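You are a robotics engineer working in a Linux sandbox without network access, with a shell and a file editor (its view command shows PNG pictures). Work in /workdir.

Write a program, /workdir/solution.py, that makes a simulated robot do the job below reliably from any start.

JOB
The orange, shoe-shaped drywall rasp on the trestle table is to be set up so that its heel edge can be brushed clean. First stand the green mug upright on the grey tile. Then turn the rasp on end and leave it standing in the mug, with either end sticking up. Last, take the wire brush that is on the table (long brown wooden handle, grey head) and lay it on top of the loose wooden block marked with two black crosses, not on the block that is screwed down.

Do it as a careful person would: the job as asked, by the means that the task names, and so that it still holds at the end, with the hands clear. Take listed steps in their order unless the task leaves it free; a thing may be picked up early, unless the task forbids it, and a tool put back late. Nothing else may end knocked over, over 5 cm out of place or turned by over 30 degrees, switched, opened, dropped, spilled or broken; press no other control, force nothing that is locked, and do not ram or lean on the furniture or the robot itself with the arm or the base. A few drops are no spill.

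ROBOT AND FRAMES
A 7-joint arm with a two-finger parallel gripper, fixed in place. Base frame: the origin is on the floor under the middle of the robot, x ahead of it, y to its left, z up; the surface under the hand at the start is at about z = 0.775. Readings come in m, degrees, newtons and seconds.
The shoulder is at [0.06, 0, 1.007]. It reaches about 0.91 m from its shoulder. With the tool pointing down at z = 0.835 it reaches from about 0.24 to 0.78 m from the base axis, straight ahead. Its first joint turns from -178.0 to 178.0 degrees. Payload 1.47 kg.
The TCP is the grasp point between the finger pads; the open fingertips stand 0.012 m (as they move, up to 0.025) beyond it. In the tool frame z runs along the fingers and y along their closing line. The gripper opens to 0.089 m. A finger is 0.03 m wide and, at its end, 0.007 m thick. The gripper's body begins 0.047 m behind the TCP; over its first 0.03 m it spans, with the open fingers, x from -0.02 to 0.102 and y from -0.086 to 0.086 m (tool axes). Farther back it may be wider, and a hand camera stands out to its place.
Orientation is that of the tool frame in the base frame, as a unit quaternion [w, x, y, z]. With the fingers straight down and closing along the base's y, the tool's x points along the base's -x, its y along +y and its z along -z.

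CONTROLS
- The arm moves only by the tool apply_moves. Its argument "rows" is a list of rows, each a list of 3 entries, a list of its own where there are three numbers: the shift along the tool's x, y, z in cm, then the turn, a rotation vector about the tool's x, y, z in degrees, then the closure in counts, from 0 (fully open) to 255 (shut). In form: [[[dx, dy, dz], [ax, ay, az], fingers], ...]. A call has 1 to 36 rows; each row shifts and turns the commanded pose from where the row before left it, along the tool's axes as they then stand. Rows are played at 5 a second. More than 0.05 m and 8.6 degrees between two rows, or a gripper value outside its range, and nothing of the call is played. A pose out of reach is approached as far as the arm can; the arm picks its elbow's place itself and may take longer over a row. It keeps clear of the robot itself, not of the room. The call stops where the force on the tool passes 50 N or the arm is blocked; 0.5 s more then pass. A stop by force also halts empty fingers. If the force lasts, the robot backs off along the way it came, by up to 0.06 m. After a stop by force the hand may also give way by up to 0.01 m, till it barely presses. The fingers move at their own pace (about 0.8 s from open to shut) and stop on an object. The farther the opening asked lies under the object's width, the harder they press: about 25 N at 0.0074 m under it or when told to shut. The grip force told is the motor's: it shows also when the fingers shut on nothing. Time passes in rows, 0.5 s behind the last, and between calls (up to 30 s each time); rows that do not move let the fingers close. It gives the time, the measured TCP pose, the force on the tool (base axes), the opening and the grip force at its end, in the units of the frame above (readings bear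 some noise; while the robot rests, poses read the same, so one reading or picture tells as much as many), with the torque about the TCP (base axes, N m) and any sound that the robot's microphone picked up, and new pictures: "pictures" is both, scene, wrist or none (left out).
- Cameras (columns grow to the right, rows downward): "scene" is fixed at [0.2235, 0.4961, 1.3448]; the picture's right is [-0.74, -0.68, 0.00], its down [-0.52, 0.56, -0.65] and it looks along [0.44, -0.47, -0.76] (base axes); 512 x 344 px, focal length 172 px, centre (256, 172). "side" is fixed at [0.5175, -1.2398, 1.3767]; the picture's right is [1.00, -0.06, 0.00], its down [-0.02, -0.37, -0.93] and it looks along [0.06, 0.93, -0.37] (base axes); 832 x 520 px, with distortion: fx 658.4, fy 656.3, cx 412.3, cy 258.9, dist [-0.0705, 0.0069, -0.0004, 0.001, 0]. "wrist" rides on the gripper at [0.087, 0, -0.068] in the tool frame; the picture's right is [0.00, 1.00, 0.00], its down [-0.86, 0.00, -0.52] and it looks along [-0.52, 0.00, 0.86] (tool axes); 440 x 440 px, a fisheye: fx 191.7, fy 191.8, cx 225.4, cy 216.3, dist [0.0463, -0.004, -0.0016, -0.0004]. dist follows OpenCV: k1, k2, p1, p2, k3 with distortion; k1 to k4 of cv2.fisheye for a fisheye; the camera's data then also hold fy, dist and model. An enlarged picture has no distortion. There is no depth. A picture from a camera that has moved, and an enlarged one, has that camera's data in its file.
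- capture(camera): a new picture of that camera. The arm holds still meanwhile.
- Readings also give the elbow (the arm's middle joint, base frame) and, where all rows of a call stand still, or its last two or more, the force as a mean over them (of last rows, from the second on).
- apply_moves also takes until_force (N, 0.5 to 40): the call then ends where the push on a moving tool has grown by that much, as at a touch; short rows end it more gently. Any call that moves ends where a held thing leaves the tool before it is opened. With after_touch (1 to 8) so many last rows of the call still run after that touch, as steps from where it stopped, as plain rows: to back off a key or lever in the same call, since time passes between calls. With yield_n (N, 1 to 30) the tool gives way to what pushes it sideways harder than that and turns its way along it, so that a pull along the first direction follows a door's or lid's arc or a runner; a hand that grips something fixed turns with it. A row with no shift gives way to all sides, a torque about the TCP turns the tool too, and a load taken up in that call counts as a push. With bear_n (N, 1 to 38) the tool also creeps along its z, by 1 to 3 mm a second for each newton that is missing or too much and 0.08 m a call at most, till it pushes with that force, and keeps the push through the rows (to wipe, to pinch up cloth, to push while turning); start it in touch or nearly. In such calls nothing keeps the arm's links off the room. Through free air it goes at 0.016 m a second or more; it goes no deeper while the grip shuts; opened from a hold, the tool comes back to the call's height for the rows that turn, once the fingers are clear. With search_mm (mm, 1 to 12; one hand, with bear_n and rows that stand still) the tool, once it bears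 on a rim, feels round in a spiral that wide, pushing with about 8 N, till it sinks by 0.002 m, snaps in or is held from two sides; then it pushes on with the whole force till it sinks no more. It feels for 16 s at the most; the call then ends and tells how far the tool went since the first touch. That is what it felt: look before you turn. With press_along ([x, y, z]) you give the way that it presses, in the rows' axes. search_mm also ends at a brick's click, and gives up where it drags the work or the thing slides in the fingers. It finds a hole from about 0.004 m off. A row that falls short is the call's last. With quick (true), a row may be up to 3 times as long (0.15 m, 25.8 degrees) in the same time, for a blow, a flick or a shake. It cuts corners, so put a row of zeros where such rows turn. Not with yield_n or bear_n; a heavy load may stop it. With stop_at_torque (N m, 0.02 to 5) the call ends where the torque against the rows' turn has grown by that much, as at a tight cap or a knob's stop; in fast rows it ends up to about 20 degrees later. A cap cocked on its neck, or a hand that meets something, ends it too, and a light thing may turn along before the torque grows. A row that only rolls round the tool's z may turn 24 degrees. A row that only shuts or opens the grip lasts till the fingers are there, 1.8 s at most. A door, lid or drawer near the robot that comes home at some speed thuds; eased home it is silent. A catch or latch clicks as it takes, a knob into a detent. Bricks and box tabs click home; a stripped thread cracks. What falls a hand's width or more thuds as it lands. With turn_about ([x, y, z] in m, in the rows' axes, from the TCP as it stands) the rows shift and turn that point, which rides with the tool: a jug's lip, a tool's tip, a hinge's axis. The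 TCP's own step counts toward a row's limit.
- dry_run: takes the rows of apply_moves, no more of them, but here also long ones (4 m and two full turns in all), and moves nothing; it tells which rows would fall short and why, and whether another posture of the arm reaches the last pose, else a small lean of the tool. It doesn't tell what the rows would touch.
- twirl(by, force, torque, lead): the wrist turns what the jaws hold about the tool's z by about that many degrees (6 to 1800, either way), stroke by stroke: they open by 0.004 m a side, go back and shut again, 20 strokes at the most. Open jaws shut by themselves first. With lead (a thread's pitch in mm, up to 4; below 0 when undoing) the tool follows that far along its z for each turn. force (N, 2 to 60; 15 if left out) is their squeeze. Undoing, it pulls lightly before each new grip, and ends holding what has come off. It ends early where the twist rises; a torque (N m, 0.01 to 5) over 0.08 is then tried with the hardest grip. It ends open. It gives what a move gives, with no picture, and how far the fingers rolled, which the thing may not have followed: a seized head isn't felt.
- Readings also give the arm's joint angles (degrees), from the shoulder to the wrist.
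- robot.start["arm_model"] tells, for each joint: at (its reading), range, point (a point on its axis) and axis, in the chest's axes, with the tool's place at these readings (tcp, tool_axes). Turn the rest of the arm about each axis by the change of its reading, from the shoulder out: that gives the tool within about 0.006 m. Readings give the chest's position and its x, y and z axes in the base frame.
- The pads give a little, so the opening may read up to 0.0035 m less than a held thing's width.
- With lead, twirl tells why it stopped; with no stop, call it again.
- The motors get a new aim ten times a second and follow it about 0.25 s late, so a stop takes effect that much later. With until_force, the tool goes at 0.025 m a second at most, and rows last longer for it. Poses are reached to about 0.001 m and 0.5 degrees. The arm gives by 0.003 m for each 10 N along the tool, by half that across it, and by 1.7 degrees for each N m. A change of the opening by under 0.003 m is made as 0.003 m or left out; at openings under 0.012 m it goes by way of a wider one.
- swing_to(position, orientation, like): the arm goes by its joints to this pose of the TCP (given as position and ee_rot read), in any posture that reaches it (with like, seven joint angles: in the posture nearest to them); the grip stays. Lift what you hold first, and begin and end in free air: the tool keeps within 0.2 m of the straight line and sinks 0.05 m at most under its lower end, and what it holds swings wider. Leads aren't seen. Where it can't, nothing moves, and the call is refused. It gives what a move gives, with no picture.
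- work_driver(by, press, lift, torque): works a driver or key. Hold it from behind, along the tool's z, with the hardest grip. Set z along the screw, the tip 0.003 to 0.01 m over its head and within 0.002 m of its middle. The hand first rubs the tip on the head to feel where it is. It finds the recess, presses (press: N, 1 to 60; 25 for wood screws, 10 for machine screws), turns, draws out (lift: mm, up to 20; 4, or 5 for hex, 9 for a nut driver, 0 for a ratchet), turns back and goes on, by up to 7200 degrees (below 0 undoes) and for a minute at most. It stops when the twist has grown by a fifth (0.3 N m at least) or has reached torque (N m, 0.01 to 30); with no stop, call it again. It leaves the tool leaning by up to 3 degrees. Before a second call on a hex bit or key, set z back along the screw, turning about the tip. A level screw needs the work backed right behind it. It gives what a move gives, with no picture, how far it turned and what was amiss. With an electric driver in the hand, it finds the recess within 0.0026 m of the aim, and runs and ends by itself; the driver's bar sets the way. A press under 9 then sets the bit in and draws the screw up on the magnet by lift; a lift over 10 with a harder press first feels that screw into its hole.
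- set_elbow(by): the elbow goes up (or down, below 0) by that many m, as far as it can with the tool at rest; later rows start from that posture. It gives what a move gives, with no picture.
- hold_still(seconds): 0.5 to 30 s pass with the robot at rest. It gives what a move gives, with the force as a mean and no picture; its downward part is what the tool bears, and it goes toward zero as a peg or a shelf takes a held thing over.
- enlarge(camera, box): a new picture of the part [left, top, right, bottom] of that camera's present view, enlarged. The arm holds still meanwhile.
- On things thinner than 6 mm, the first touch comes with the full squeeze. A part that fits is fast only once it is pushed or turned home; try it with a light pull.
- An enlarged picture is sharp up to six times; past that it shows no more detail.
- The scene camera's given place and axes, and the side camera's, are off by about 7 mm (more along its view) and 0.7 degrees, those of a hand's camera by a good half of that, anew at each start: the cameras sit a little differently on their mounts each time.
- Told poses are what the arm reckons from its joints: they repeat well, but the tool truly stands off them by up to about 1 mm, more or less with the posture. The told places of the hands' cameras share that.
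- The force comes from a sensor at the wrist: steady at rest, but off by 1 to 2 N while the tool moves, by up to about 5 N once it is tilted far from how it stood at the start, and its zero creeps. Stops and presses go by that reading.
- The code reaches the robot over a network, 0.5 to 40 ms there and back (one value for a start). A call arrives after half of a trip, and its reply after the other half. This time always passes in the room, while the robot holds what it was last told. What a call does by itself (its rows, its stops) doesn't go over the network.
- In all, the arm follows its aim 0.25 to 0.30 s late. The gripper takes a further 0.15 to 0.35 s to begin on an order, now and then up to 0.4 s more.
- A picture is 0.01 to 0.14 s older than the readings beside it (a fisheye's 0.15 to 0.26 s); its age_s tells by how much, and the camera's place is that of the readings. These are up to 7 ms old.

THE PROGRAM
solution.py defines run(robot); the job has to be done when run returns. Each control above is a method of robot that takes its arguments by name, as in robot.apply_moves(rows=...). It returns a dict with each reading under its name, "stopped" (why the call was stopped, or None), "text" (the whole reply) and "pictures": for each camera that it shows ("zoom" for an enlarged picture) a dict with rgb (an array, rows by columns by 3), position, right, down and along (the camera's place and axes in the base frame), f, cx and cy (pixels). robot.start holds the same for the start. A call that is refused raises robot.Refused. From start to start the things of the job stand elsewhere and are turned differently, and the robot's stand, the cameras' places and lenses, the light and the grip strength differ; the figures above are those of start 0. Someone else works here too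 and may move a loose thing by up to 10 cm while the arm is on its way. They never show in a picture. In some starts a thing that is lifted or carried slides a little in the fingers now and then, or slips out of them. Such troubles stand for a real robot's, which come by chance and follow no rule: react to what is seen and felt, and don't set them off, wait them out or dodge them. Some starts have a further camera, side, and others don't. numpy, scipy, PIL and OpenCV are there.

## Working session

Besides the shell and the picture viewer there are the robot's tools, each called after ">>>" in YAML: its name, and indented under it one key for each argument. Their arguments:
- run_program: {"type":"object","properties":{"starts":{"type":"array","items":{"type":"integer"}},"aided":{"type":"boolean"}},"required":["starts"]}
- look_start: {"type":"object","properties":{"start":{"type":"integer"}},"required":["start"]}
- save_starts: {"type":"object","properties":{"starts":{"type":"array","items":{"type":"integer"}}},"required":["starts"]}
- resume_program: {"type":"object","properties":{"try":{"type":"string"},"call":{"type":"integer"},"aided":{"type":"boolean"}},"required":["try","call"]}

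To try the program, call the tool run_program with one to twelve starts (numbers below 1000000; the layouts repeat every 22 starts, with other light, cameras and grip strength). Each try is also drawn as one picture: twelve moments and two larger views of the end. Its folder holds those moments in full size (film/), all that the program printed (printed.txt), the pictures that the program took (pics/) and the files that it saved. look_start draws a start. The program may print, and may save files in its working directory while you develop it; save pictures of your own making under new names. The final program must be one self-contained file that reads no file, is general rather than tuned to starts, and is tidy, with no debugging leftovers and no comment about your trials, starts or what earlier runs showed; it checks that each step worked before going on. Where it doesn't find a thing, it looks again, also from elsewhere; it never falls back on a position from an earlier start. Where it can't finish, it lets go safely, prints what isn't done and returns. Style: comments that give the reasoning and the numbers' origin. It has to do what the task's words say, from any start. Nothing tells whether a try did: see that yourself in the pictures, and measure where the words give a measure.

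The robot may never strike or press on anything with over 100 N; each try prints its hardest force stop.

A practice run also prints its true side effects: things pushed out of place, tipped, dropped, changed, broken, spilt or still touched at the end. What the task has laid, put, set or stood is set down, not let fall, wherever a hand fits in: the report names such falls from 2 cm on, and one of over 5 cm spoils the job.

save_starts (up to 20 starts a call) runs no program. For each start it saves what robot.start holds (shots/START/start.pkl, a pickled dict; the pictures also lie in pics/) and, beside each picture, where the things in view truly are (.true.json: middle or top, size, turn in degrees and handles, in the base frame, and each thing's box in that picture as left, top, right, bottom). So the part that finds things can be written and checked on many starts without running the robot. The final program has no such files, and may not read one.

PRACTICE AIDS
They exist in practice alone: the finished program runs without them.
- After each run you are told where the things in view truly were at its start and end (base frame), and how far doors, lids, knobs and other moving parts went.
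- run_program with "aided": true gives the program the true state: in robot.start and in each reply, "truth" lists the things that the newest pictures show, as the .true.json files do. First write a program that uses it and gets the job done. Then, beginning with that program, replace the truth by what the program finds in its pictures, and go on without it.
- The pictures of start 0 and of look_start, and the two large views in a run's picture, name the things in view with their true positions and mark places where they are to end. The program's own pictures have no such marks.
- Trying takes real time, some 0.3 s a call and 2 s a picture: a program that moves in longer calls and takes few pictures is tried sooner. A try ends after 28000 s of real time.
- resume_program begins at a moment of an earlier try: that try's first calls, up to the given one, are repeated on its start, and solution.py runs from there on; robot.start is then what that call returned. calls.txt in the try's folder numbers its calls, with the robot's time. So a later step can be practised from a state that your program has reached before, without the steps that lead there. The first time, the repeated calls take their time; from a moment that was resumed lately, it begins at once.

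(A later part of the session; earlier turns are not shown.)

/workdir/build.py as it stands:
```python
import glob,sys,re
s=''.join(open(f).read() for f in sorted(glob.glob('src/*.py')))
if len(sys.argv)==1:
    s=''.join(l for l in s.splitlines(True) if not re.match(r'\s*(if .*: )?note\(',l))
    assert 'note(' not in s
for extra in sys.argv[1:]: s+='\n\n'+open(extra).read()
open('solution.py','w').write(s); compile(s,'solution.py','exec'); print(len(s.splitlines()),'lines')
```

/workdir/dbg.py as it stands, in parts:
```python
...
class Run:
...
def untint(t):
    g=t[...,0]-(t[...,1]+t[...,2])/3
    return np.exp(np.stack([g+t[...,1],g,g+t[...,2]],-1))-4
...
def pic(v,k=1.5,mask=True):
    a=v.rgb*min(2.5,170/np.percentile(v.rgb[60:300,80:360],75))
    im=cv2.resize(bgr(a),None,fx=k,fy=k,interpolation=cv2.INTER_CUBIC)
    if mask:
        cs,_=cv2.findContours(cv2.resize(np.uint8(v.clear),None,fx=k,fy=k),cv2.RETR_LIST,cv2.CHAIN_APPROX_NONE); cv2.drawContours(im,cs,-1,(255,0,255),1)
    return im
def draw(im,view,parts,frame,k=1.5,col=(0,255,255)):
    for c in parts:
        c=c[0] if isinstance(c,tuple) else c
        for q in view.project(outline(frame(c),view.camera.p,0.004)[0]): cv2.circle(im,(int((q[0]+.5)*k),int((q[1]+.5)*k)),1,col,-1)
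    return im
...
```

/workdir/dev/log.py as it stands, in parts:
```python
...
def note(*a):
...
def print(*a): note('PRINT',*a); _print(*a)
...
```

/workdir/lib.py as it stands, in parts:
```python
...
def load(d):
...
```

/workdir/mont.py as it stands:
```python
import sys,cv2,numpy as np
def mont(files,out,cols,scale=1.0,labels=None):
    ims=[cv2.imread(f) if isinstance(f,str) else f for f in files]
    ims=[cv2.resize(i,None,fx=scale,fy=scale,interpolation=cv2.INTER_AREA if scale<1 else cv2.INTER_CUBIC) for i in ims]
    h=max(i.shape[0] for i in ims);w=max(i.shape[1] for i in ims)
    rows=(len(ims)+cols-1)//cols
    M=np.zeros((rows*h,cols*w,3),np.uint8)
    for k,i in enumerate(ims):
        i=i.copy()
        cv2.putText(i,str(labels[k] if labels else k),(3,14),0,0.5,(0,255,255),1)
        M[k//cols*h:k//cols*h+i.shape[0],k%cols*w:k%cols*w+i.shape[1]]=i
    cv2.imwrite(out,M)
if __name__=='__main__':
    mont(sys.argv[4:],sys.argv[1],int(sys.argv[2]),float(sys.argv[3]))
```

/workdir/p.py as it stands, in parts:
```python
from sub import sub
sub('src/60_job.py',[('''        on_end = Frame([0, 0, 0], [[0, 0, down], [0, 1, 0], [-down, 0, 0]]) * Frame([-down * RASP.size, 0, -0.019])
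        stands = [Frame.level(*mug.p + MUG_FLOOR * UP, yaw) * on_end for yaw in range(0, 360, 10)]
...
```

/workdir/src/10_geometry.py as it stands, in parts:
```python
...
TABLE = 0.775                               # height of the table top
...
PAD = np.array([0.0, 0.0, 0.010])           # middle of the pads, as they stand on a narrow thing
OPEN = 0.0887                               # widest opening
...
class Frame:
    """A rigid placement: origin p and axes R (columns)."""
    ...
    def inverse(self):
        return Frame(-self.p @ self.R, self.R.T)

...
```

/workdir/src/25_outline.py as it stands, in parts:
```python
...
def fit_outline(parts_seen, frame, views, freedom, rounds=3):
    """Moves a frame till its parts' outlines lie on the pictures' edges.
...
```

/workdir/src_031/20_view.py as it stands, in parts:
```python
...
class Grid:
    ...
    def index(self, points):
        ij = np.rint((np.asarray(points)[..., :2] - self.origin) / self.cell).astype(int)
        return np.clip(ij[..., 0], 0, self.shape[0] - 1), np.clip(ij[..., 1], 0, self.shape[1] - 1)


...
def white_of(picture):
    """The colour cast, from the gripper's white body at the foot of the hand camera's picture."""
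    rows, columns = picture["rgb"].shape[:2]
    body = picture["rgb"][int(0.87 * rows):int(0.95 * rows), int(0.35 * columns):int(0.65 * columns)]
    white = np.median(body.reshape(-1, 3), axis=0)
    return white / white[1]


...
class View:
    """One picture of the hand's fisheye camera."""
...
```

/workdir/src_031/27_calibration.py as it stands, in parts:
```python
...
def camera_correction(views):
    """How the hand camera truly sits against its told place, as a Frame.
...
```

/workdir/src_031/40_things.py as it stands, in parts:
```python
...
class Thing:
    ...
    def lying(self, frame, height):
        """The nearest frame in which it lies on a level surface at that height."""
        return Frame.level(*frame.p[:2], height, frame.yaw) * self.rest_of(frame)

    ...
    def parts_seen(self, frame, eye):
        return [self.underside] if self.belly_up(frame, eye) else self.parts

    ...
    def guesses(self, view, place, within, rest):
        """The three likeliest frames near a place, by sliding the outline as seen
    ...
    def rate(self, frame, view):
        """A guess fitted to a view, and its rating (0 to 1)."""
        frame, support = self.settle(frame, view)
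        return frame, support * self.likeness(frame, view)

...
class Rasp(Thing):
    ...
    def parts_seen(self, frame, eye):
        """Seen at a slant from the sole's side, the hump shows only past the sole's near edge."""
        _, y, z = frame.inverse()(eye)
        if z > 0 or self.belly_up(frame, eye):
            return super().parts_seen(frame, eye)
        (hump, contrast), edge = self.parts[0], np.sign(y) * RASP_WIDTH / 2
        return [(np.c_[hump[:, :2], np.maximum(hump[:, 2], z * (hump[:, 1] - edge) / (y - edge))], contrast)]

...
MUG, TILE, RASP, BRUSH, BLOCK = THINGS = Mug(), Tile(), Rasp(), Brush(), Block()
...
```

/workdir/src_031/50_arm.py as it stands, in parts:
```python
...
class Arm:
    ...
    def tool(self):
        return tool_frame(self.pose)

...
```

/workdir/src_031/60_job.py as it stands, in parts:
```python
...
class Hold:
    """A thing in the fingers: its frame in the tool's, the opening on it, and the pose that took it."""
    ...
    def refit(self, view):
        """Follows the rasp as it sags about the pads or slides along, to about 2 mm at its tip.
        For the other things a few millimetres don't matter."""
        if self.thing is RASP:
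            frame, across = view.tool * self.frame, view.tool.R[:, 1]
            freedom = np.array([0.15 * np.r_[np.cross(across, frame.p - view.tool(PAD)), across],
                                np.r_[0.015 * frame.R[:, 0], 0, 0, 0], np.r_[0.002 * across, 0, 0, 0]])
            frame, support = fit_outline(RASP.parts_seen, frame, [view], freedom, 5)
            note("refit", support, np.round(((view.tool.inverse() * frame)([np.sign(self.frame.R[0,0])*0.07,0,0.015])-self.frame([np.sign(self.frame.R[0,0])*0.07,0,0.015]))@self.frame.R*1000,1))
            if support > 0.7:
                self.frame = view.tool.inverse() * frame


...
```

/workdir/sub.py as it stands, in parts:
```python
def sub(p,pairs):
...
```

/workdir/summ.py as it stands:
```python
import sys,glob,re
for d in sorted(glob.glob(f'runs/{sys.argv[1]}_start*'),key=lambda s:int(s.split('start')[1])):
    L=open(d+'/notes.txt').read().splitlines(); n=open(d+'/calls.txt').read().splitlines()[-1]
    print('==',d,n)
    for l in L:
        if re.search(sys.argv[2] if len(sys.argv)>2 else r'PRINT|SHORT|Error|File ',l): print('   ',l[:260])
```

View /workdir/v/a.png

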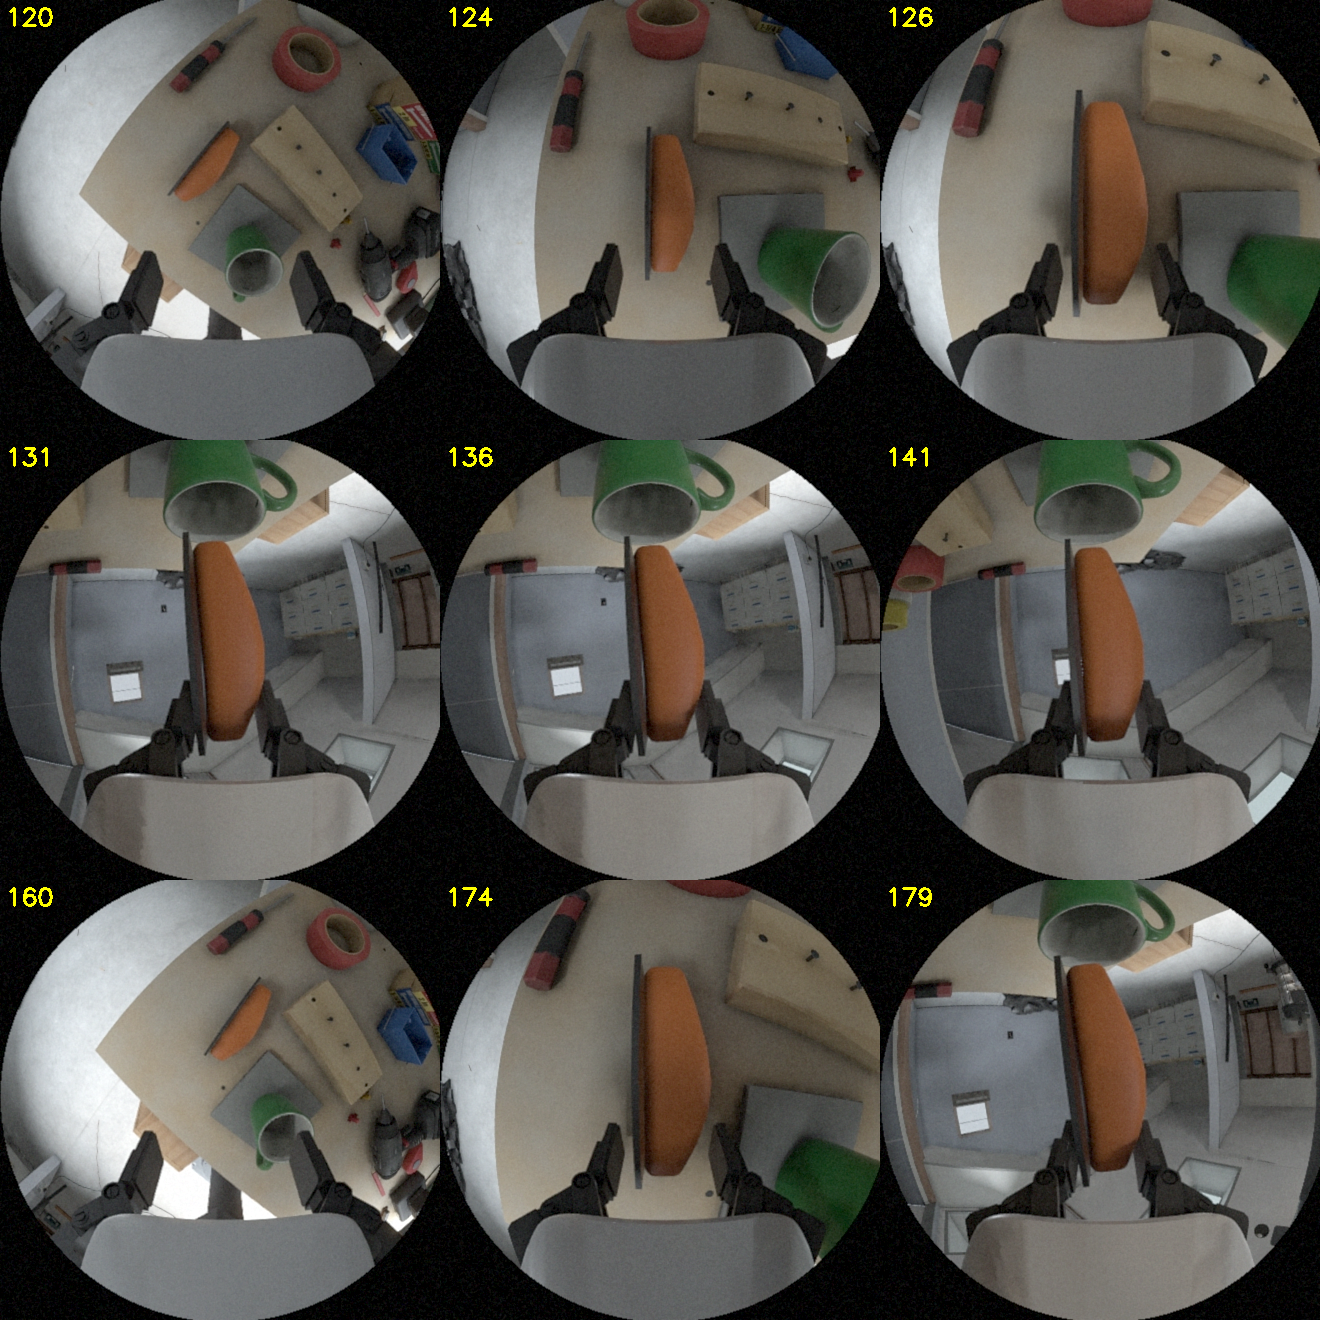

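```bash
cd /workdir && cat dbg.py t_refit.py dev/resume.py; cat runs/031_start203/pics/156_wrist.json
```

```text
import sys,os,glob,pickle,time
import numpy as np, cv2
from mont import mont
def note(*a): pass
for f in sorted(glob.glob('/workdir/src/*.py')): exec(compile(open(f).read(),f,'exec'))
NAMES={MUG:'mug',TILE:'floor tile',RASP:'drywall rasp',BRUSH:'wire brush',BLOCK:'marked block'}
BY={t.name:t for t in THINGS}
def rundir(r): return glob.glob(f'/workdir/runs/*{r}')[-1] if not os.path.isdir(r) else r
class Run:
    def __init__(s,r):
        s.d=rundir(r); s.L=pickle.load(open(s.d+'/log.pkl','rb')); z=np.load(s.d+'/relief.npz'); s.C=Frame(z['Cp'],z['CR'])
        s.relief=Relief(); s.relief.heights=z['h']; s.relief.ranges=np.where(z['k'],0.1,np.inf)
        s.W=white_of({'rgb':cv2.imread(sorted(__import__('glob').glob(s.d+'/pics/*_wrist.png'))[0])[...,::-1]})
    def view(s,k):
        e=s.L[k]; v=View(e['pic'],tool_frame(e['pose']),e['width'],s.W,s.C); v.rgb=untint(v.tints)
        v.T={t['name']:t for t in e['truth'] or []}; v.load=e['load'] and Hold(BY[e['load'][0]],Frame(*e['load'][1:]),e['width'],None); v.pose=e['pose']
        return v
def bgr(a): return np.clip(a,0,255).astype(np.uint8)[...,::-1].copy()
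def untint(t):
    g=t[...,0]-(t[...,1]+t[...,2])/3
    return np.exp(np.stack([g+t[...,1],g,g+t[...,2]],-1))-4
def hcol(H,top=0.16): return cv2.applyColorMap(np.clip(H/top*255,0,255).astype(np.uint8),cv2.COLORMAP_TURBO)
def pic(v,k=1.5,mask=True):
    a=v.rgb*min(2.5,170/np.percentile(v.rgb[60:300,80:360],75))
    im=cv2.resize(bgr(a),None,fx=k,fy=k,interpolation=cv2.INTER_CUBIC)
    if mask:
        cs,_=cv2.findContours(cv2.resize(np.uint8(v.clear),None,fx=k,fy=k),cv2.RETR_LIST,cv2.CHAIN_APPROX_NONE); cv2.drawContours(im,cs,-1,(255,0,255),1)
    return im
def draw(im,view,parts,frame,k=1.5,col=(0,255,255)):
    for c in parts:
        c=c[0] if isinstance(c,tuple) else c
        for q in view.project(outline(frame(c),view.camera.p,0.004)[0]): cv2.circle(im,(int((q[0]+.5)*k),int((q[1]+.5)*k)),1,col,-1)
    return im
def tf(v,th):
    t=v.T[NAMES[th]]; c=np.array(t['centre'])-(0.017*towards(t['yaw']) if th is MUG else 0)
    return Frame.level(c[0],c[1],t['foot_top_z'][0],t['yaw'])
if __name__=='__main__':
    out=[];lab=[]
    for a in sys.argv[1:]:
        r,ks=a.split(':'); R=Run(r)
        for k in ks.split(','):
            v=R.view(int(k)); im=pic(v,1.2)
            if v.load: draw(im,v,v.load.thing.parts,v.tool*v.load.frame,1.2)
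            out.append(im); lab.append(f'{r} {k}')
    mont(out,'v/a.png',min(len(out),3 if len(out)<7 else 4),1 if len(out)<7 else .8,lab)
from dbg import *
import re
def fit(view,hold,mode):
    frame, across = view.tool * hold, view.tool.R[:, 1]
    def about(axis): return np.r_[np.cross(axis, frame.p - view.tool(PAD)), axis]
    rows=[0.15*about(across), np.r_[0.015 * frame.R[:, 0], 0, 0, 0]]
    if mode&1: rows.append(np.r_[0.002 * across, 0, 0, 0])
    if mode&2: rows.append(0.1*about(np.cross(across,frame.R[:,0])))
    return fit_outline(RASP.parts_seen, frame, [view], np.array(rows), 5)
res={1:[],2:[],3:[]}
for d in sorted(glob.glob('runs/02[4578]_start*'))+['runs/014_start23']:
    L=open(d+'/notes.txt').read().splitlines(); R=None
    for l in L:
        m=re.match(r'\[c\d+ v(\d+)\] refit',l)
        if not m: continue
        R=R or Run(d); k=int(m.group(1)); v=R.view(k); t=v.T.get('drywall rasp')
        if not t: continue
        side=abs(v.load.frame.R[1,2])>0.7; s=f"{d[5:]} {k} side={side} true tilt {t['tilt']}"
        for mode in (1,2,3):
            t0=time.time(); F,sup=fit(v,v.load.frame,mode); T=v.tool.inverse()*F
            tilt=np.degrees(np.arccos(F.R[2,2])); e=(F([0,0,0.023])-t['centre'])@v.tool.R[:,1]*1000
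            skew=np.degrees(np.arcsin(T.R[1,0]))
            s+=f" | {sup:.2f} tilt {tilt:.1f} skew {skew:.1f} e {e:.1f}"
            if not side: res[mode].append((sup,skew,e,tilt-t['tilt'],time.time()-t0))
        if side: print(s)
for m in res: a=np.array(res[m]); print(m,len(a),a.mean(0).round(2),a.std(0).round(2),np.abs(a).max(0).round(2))
# ---- practice only: begin from a resumed moment (hand not open, mug already on the tile)
_work=Job.work
def _w(self):
    self.arm.set_opening(OPEN); self.survey()
    T={t['name']:t for v in VIEWS for t in v['truth'] or []}
    t=T['floor tile']; self.settle_on(TILE,Frame.level(*t['centre'][:2],TABLE,t['yaw']))
    for th in (RASP,BRUSH):
        t=T[NAMES[th.name]]
        if t['tilt']>3: self.rests[th]=th.rests; self.leads[th]=[np.r_[t['centre'][:2],TABLE]]
    _work(self)
Job.work=_w
{"position": [0.544, 0.3121, 0.9856], "right": [-0.8614, -0.4976, 0.1018], "down": [0.0963, 0.0368, 0.9947], "along": [-0.4986, 0.8667, 0.0163], "f": 191.7, "cx": 225.4, "cy": 216.3, "fy": 191.8, "dist": [0.0463, -0.004, -0.0016, -0.0004], "model": "fisheye", "age_s": 0.234}
```

```bash
cd /workdir && cat > t_203.py <<'E'
from dbg import *
import json
d='runs/031_start203'
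R=Run('030_start127'); v0=R.view(0); CT=v0.tool.inverse()*v0.told
fs=sorted(glob.glob(d+'/pics/*_wrist.png')); caps=[int(l.split()[0]) for l in open(d+'/calls.txt') if l.split()[-1]=='capture']
W=white_of({'rgb':cv2.imread(fs[0])[...,::-1]})
def view(c,op,C=None):
    f=fs[1+caps.index(c)]; p=json.load(open(f[:-3]+'json')); p['rgb']=cv2.imread(f)[...,::-1].copy()
    told=Frame(p['position'],np.array([p[k] for k in('right','down','along')]).T)
    v=View(p,told*CT.inverse(),op,W,C); v.rgb=untint(v.tints); return v
C=camera_correction([view(c,OPEN) for c in caps[:15]])
def fit(view,hold,mode):
    frame, across = view.tool * hold, view.tool.R[:, 1]
    def about(axis): return np.r_[np.cross(axis, frame.p - view.tool(PAD)), axis]
    rows=[0.15*about(across), np.r_[0.015 * frame.R[:, 0], 0, 0, 0]]
    if mode&1: rows.append(np.r_[0.002 * across, 0, 0, 0])
    if mode&2: rows.append(0.1*about(np.cross(across,frame.R[:,0])))
    return fit_outline(RASP.parts_seen, frame, [view], np.array(rows), 5)
out=[];lab=[]
for a,b,cs in((124,126,(131,136,141,146,151)),(172,174,(179,))):
    v=view(a,0.066,C); near=v.tool([0,0,0.07])
    s=[RASP.rate(RASP.lying(g,TABLE),v) for r in RASP.rests for g in RASP.guesses(v,near,0.1,r)]
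    F,r=max(s,key=lambda x:x[1]); print('lying',F.p,F.R[2],r)
    g=view(b,0.066,C); H=Hold(RASP,g.tool.inverse()*F,0.043,None)
    for mode in (1,2,3):
        hold=H.frame
        for c in cs:
            v=view(c,0.043,C); F,sup=fit(v,hold,mode); T=v.tool.inverse()*F
            if sup>0.7: hold=T
            dn=np.sign(T.R[0,0]); tip=F([dn*0.07,0,0.012]); mid=F([0,0,0.019])
            print(c,mode,'sup %.2f'%sup,'skew %.1f'%np.degrees(np.arcsin(T.R[1,0])),'tip off mug',((tip-[0.483,0.411,0])*1000).round(1)[:2],'mid',((mid-[0.483,0.411,0])*1000).round(1)[:2])
            if c in(131,141,179):
                out.append(draw(pic(v,1.2),v,RASP.parts_seen(F,v.camera.p),F,1.2)); lab.append(f'{c} m{mode}')
mont(out,'v/a.png',3,0.8,lab)
E
python3 t_203.py; python3 t_refit.py 2>&1 | tail -20
```

```text
lying [0.53656521 0.57387229 0.79753934] [ 0.          0.99862953 -0.05233596] 1.0
131 1 sup 0.71 skew 0.0 tip off mug [ 8.2 -0.7] mid [6.5 2.5]
136 1 sup 0.67 skew 0.0 tip off mug [-0.7  2.9] mid [0.2 1.9]
141 1 sup 0.67 skew 0.0 tip off mug [1.  6.5] mid [1.7 2.5]
146 1 sup 0.72 skew 0.0 tip off mug [-4.5  5.6] mid [-1.2  3.2]
151 1 sup 0.70 skew 0.0 tip off mug [0.9 1.1] mid [1.2 1. ]
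131 2 sup 0.81 skew -3.8 tip off mug [ 3.9 15.1] mid [2.9 7.6]
136 2 sup 0.78 skew -4.1 tip off mug [-4.8 19.2] mid [-3.7  7.3]
141 2 sup 0.83 skew -3.7 tip off mug [ 1.6 24.1] mid [-0.5  9.6]
146 2 sup 0.76 skew -4.3 tip off mug [-14.5  20.3] mid [-7.3  7.4]
151 2 sup 0.83 skew -3.8 tip off mug [-2.  20.3] mid [-2.4  7.8]
131 3 sup 0.82 skew -5.1 tip off mug [ 5.9 14.6] mid [3.1 7.1]
136 3 sup 0.82 skew -6.0 tip off mug [-3.1 19.7] mid [-4.1  7. ]
141 3 sup 0.90 skew -6.2 tip off mug [ 1.1 33. ] mid [-3.4 13. ]
146 3 sup 0.87 skew -6.6 tip off mug [-27.1  29.8] mid [-14.9   8.6]
151 3 sup 0.90 skew -6.2 tip off mug [-4.9 29.4] mid [-6.3 10.8]
lying [0.5389759  0.57931504 0.79753934] [ 0.          0.99862953 -0.05233596] 0.9532710280373832
179 1 sup 0.56 skew 0.0 tip off mug [-0.9  8.7] mid [2.1 5.4]
179 2 sup 0.76 skew -6.1 tip off mug [ 4.7 15. ] mid [2.4 6.4]
179 3 sup 0.78 skew -7.3 tip off mug [ 5.9 15.2] mid [2.2 5.9]
028_start105 39 side=True true tilt 93 | 0.82 tilt 90.1 skew 0.0 e 1.2 | 0.82 tilt 90.4 skew -0.3 e 1.3 | 0.83 tilt 90.3 skew -0.2 e 1.3
028_start105 40 side=True true tilt 94 | 0.83 tilt 90.0 skew 0.0 e 0.2 | 0.82 tilt 90.4 skew -0.3 e 0.5 | 0.81 tilt 90.3 skew -0.3 e 0.4
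028_start105 41 side=True true tilt 94 | 0.81 tilt 90.2 skew 0.0 e 0.8 | 0.80 tilt 90.7 skew -0.5 e 0.9 | 0.76 tilt 92.3 skew -2.1 e 2.1
028_start105 42 side=True true tilt 95 | 0.83 tilt 90.4 skew 0.0 e 1.2 | 0.86 tilt 91.3 skew -1.0 e 1.3 | 0.86 tilt 91.8 skew -1.4 e 1.6
028_start105 43 side=True true tilt 95 | 0.88 tilt 90.2 skew 0.0 e 1.1 | 0.85 tilt 91.0 skew -0.8 e 1.1 | 0.85 tilt 91.2 skew -1.0 e 1.1
028_start105 60 side=True true tilt 92 | 0.83 tilt 90.1 skew 0.0 e 1.2 | 0.83 tilt 89.7 skew 0.4 e 1.3 | 0.83 tilt 89.4 skew 0.6 e 1.1
028_start105 61 side=True true tilt 93 | 0.84 tilt 89.8 skew 0.0 e 0.4 | 0.84 tilt 89.8 skew 0.0 e 0.4 | 0.84 tilt 89.8 skew 0.0 e 0.4
028_start105 62 side=True true tilt 93 | 0.73 tilt 89.8 skew 0.0 e 1.5 | 0.74 tilt 89.9 skew -0.2 e 1.4 | 0.76 tilt 92.0 skew -2.3 e 2.6
028_start105 63 side=True true tilt 94 | 0.70 tilt 89.9 skew -0.0 e 0.4 | 0.71 tilt 91.5 skew -1.6 e 0.2 | 0.71 tilt 92.6 skew -2.7 e -0.5
028_start105 64 side=True true tilt 94 | 0.65 tilt 89.7 skew -0.0 e 3.7 | 0.69 tilt 91.9 skew -2.2 e -0.1 | 0.71 tilt 94.6 skew -4.9 e 0.4
028_start105 72 side=True true tilt 93 | 0.89 tilt 90.0 skew -0.0 e -0.2 | 0.92 tilt 90.8 skew -0.8 e -0.3 | 0.93 tilt 91.2 skew -1.2 e -0.2
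014_start23 48 side=True true tilt 91 | 0.89 tilt 90.0 skew 0.0 e -0.2 | 0.92 tilt 91.8 skew -1.7 e -0.5 | 0.90 tilt 91.0 skew -1.0 e -0.3
1 35 [ 1.   -0.    0.05  0.66  0.01] [0.   0.   1.01 0.95 0.  ] [1.   0.   3.27 2.83 0.01]
2 35 [1.   0.19 0.01 0.72 0.01] [0.01 0.66 0.82 0.98 0.  ] [1.   1.27 2.92 3.23 0.01]
3 35 [1.   0.36 0.14 0.65 0.06] [0.   0.73 1.   0.97 0.01] [1.   1.43 3.38 2.83 0.08]
```

View /workdir/v/a.png

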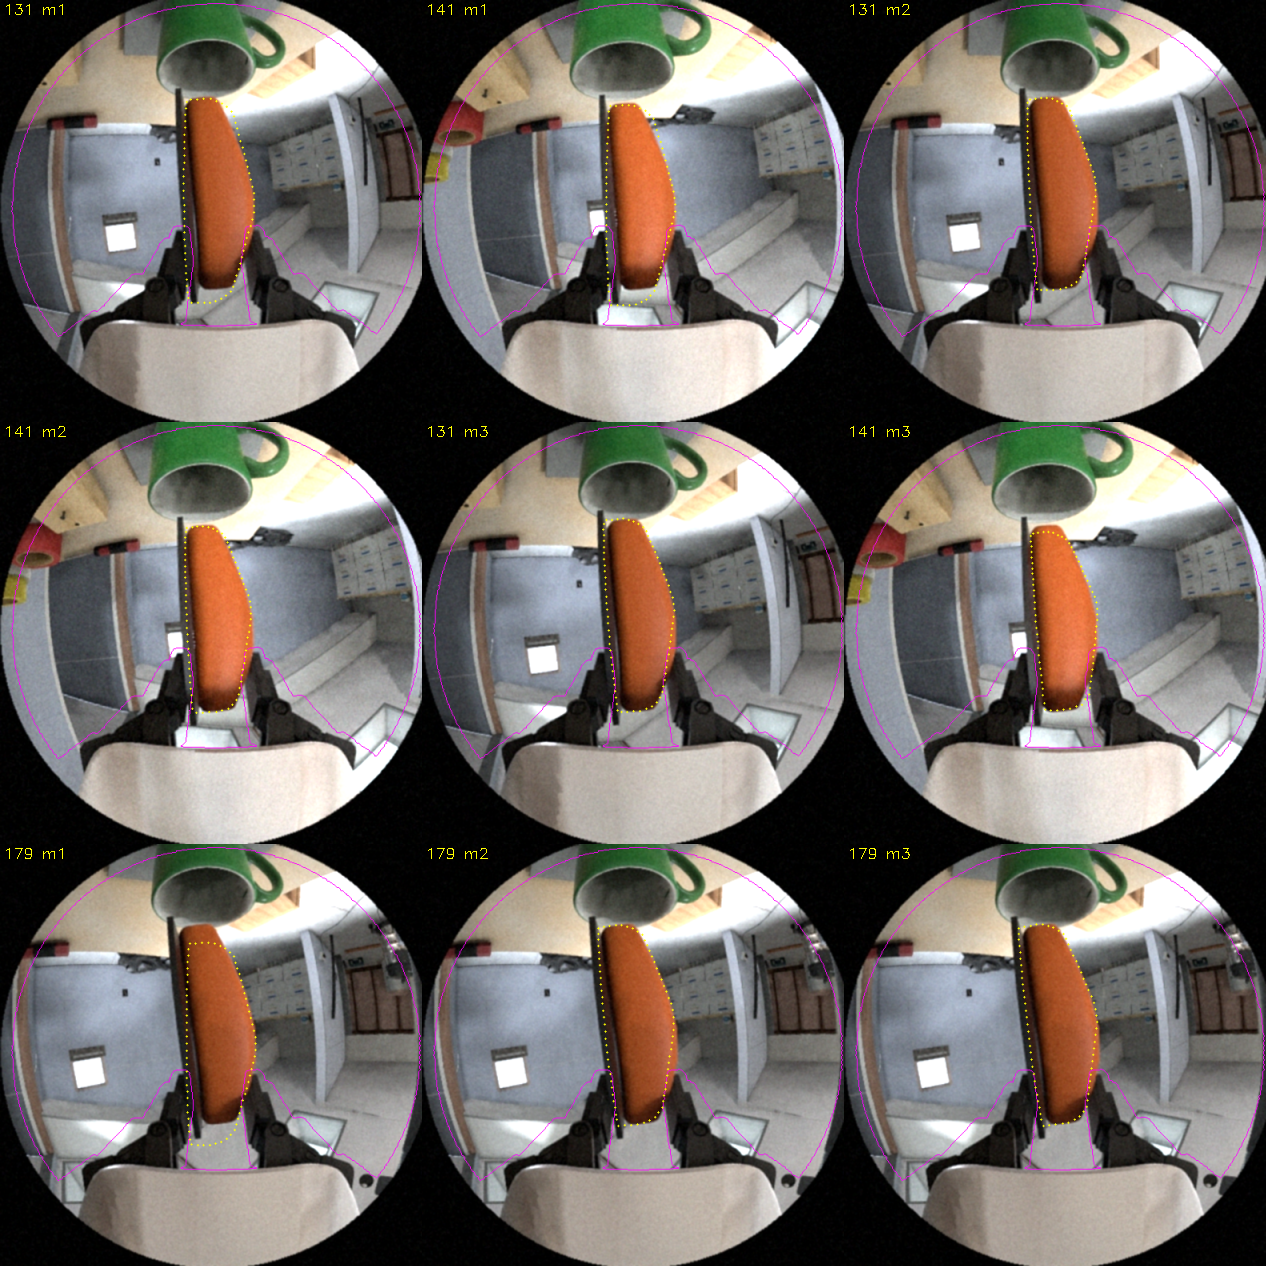

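```bash
cd /workdir && python3 - <<'E'
from sub import sub
sub('src/60_job.py',[('''        """Follows the rasp as it sags about the pads or slides along, to about 2 mm at its tip.
        For the other things a few millimetres don't matter."""''',
'''        """Follows the rasp, to about 2 mm at its tip, as it sags about the pads, slides along or, where
        a pad bears on its sloping hump, swivels. For the other things a few millimetres don't matter."""'''),
('''            freedom = np.array([0.15 * np.r_[np.cross(across, frame.p - view.tool(PAD)), across],
                                np.r_[0.015 * frame.R[:, 0], 0, 0, 0], np.r_[0.002 * across, 0, 0, 0]])
''','''            sag, swivel = (np.r_[np.cross(axis, frame.p - view.tool(PAD)), axis]
                           for axis in (across, np.cross(across, frame.R[:, 0])))
            freedom = np.array([0.15 * sag, np.r_[0.015 * frame.R[:, 0], 0, 0, 0], 0.1 * swivel])
''')])
E
python3 build.py dev/log.py dev/resume.py
```

```text
1654 lines
```

>>> resume_program:
  try: "031_start203"
  call: 120
  aided: true

```text
start 203: the program ran to its end; ended at 416 s after 147 calls; force stops 0; side effects: none; picture: runs/032_start203/film.png
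truly, at the start (base frame, m): mug middle [0.497, 0.184, 0.822], turned -177.0 degrees; floor tile middle [0.484, 0.416, 0.779], turned -173.0 degrees; drywall rasp middle [0.591, 0.603, 0.798], turned -4.0 degrees; wire brush middle [0.526, -0.278, 0.788], turned 66.0 degrees; marked block middle [0.925, -0.023, 0.794], turned -4.0 degrees; battery pack middle [0.675, -0.17, 0.861], turned -90.0 degrees; carpenter pencil middle [0.59, 0.0, 0.779], turned 90.0 degrees
truly, at the end (base frame, m): mug middle [0.467, 0.404, 0.831], turned -152.0 degrees; floor tile middle [0.484, 0.416, 0.779], turned -173.0 degrees; drywall rasp middle [0.476, 0.408, 0.857], turned 25.0 degrees; wire brush middle [0.902, -0.018, 0.826], turned -4.0 degrees; marked block middle [0.925, -0.023, 0.794], turned -4.0 degrees; second cleat screw middle [0.65, 0.43, 0.819], slid to 0.0 (shut 0.0, open 0.01); wire nut middle [0.605, 0.28, 0.788], turned 0.0 degrees; first cleat screw middle [0.65, 0.48, 0.819], slid to 0.0 (shut 0.0, open 0.01); wire nut middle [0.65, 0.305, 0.788], turned 0.0 degrees; screw gun chuck middle [0.664, 0.246, 0.807], turned to -0.0 degrees (shut 0.0, open 360.0); screw gun direction switch middle [0.678, 0.148, 0.812], slid to 0.0 (shut 0.0, open 0.008); screw gun middle [0.691, 0.141, 0.809], turned 75.0 degrees; screw gun trigger middle [0.704, 0.154, 0.809], slid to -0.0 (shut 0.0, open 0.008); single wall box middle [0.79, 0.35, 0.81], turned 10.0 degrees; screwdriver middle [0.69, 0.685, 0.787], turned 2.0 degrees
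truly, parts that move: screw gun direction switch slides from 0 (shut) to 8 (open) mm: 0 at the start, 0 to 0 on the way, 0 at the end; screw gun trigger slides from 0 (shut) to 8 (open) mm: -0 at the start, -0 to -0 on the way, -0 at the end; screw gun chuck turns from 0 (shut) to 360 (open) degrees: -0 at the start, -0 to -0 on the way, -0 at the end; first cleat screw slides from 0 (shut) to 10 (open) mm: 0 at the start, 0 to 0 on the way, 0 at the end; second cleat screw slides from 0 (shut) to 10 (open) mm: 0 at the start, 0 to 0 on the way, 0 at the end; pack five release button turns from 0 (shut) to 12 (open) degrees: -0 at the start, -0 to -0 on the way, -0 at the end; table charger switch turns from 0 (shut) to 52 (open) degrees: -0 at the start, -0 to -0 on the way, -0 at the end; pack six release button turns from 0 (shut) to 12 (open) degrees: -0 at the start, -0 to -0 on the way, -0 at the end
```

```bash
cd /workdir && python3 summ.py 032 'PRINT|SHORT|Error|touch |orange|felt|refit|grip|choose' | cut -c1-150; python3 build.py && python3 -c "import solution" && awk 'length>120' solution.py; grep -c "note(" solution.py; cp solution.py keep_033.py; cp -r src src_033
```

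```text
== runs/032_start203 267 416.4 s capture
    [c77 v29] choose [0.4863, 0.5509, 0.8112, 3.5469, 30.0, 0.0] 0.0251
    [c84 v31] grip 0.0404 {'stopped': None, 't': 293.4, 'wrist_force': [-0.4, -0.1, 1.2], 'torque': [0.01, 0.09, 0.01], 'width': 0.0428, 'finger_force
    [c85 v31] choose [0.4956, 0.402, 0.9144, -60.0, -60.0996, -6.0] 0.0226
    [c88 v32] refit 0.8264 [2.8, -10.2, -9.4]
    [c90 v32] touch True [-0.0002, -0.0003, -0.0027, 0.0938, -0.1923, -0.0989] {'stopped': "stopped in row 8: the force on the tool changed by as much
    [c97 v34] orange 0.3226
    [c125 v48] choose [0.5247, -0.2816, 0.8061, 65.229, 46.0, 0.0] 0.0482
    [c132 v50] grip 0.0220 {'stopped': None, 't': 388.2, 'wrist_force': [-1.5, 0.3, 0.2], 'torque': [-0.03, -0.18, -0.12], 'width': 0.022, 'finger_for
    [c133 v50] choose [0.8981, -0.0177, 0.8436, -4.0542, 46.0997, 0.0] 0.0349
    [c138 v51] touch True [0.0, -0.0002, 0.001, -0.264, -0.0522, 0.0922] {'stopped': "stopped in row 7: the force on the tool changed by as much as wa
    [c147 v54] orange 0.3401
1569 lines
0
```

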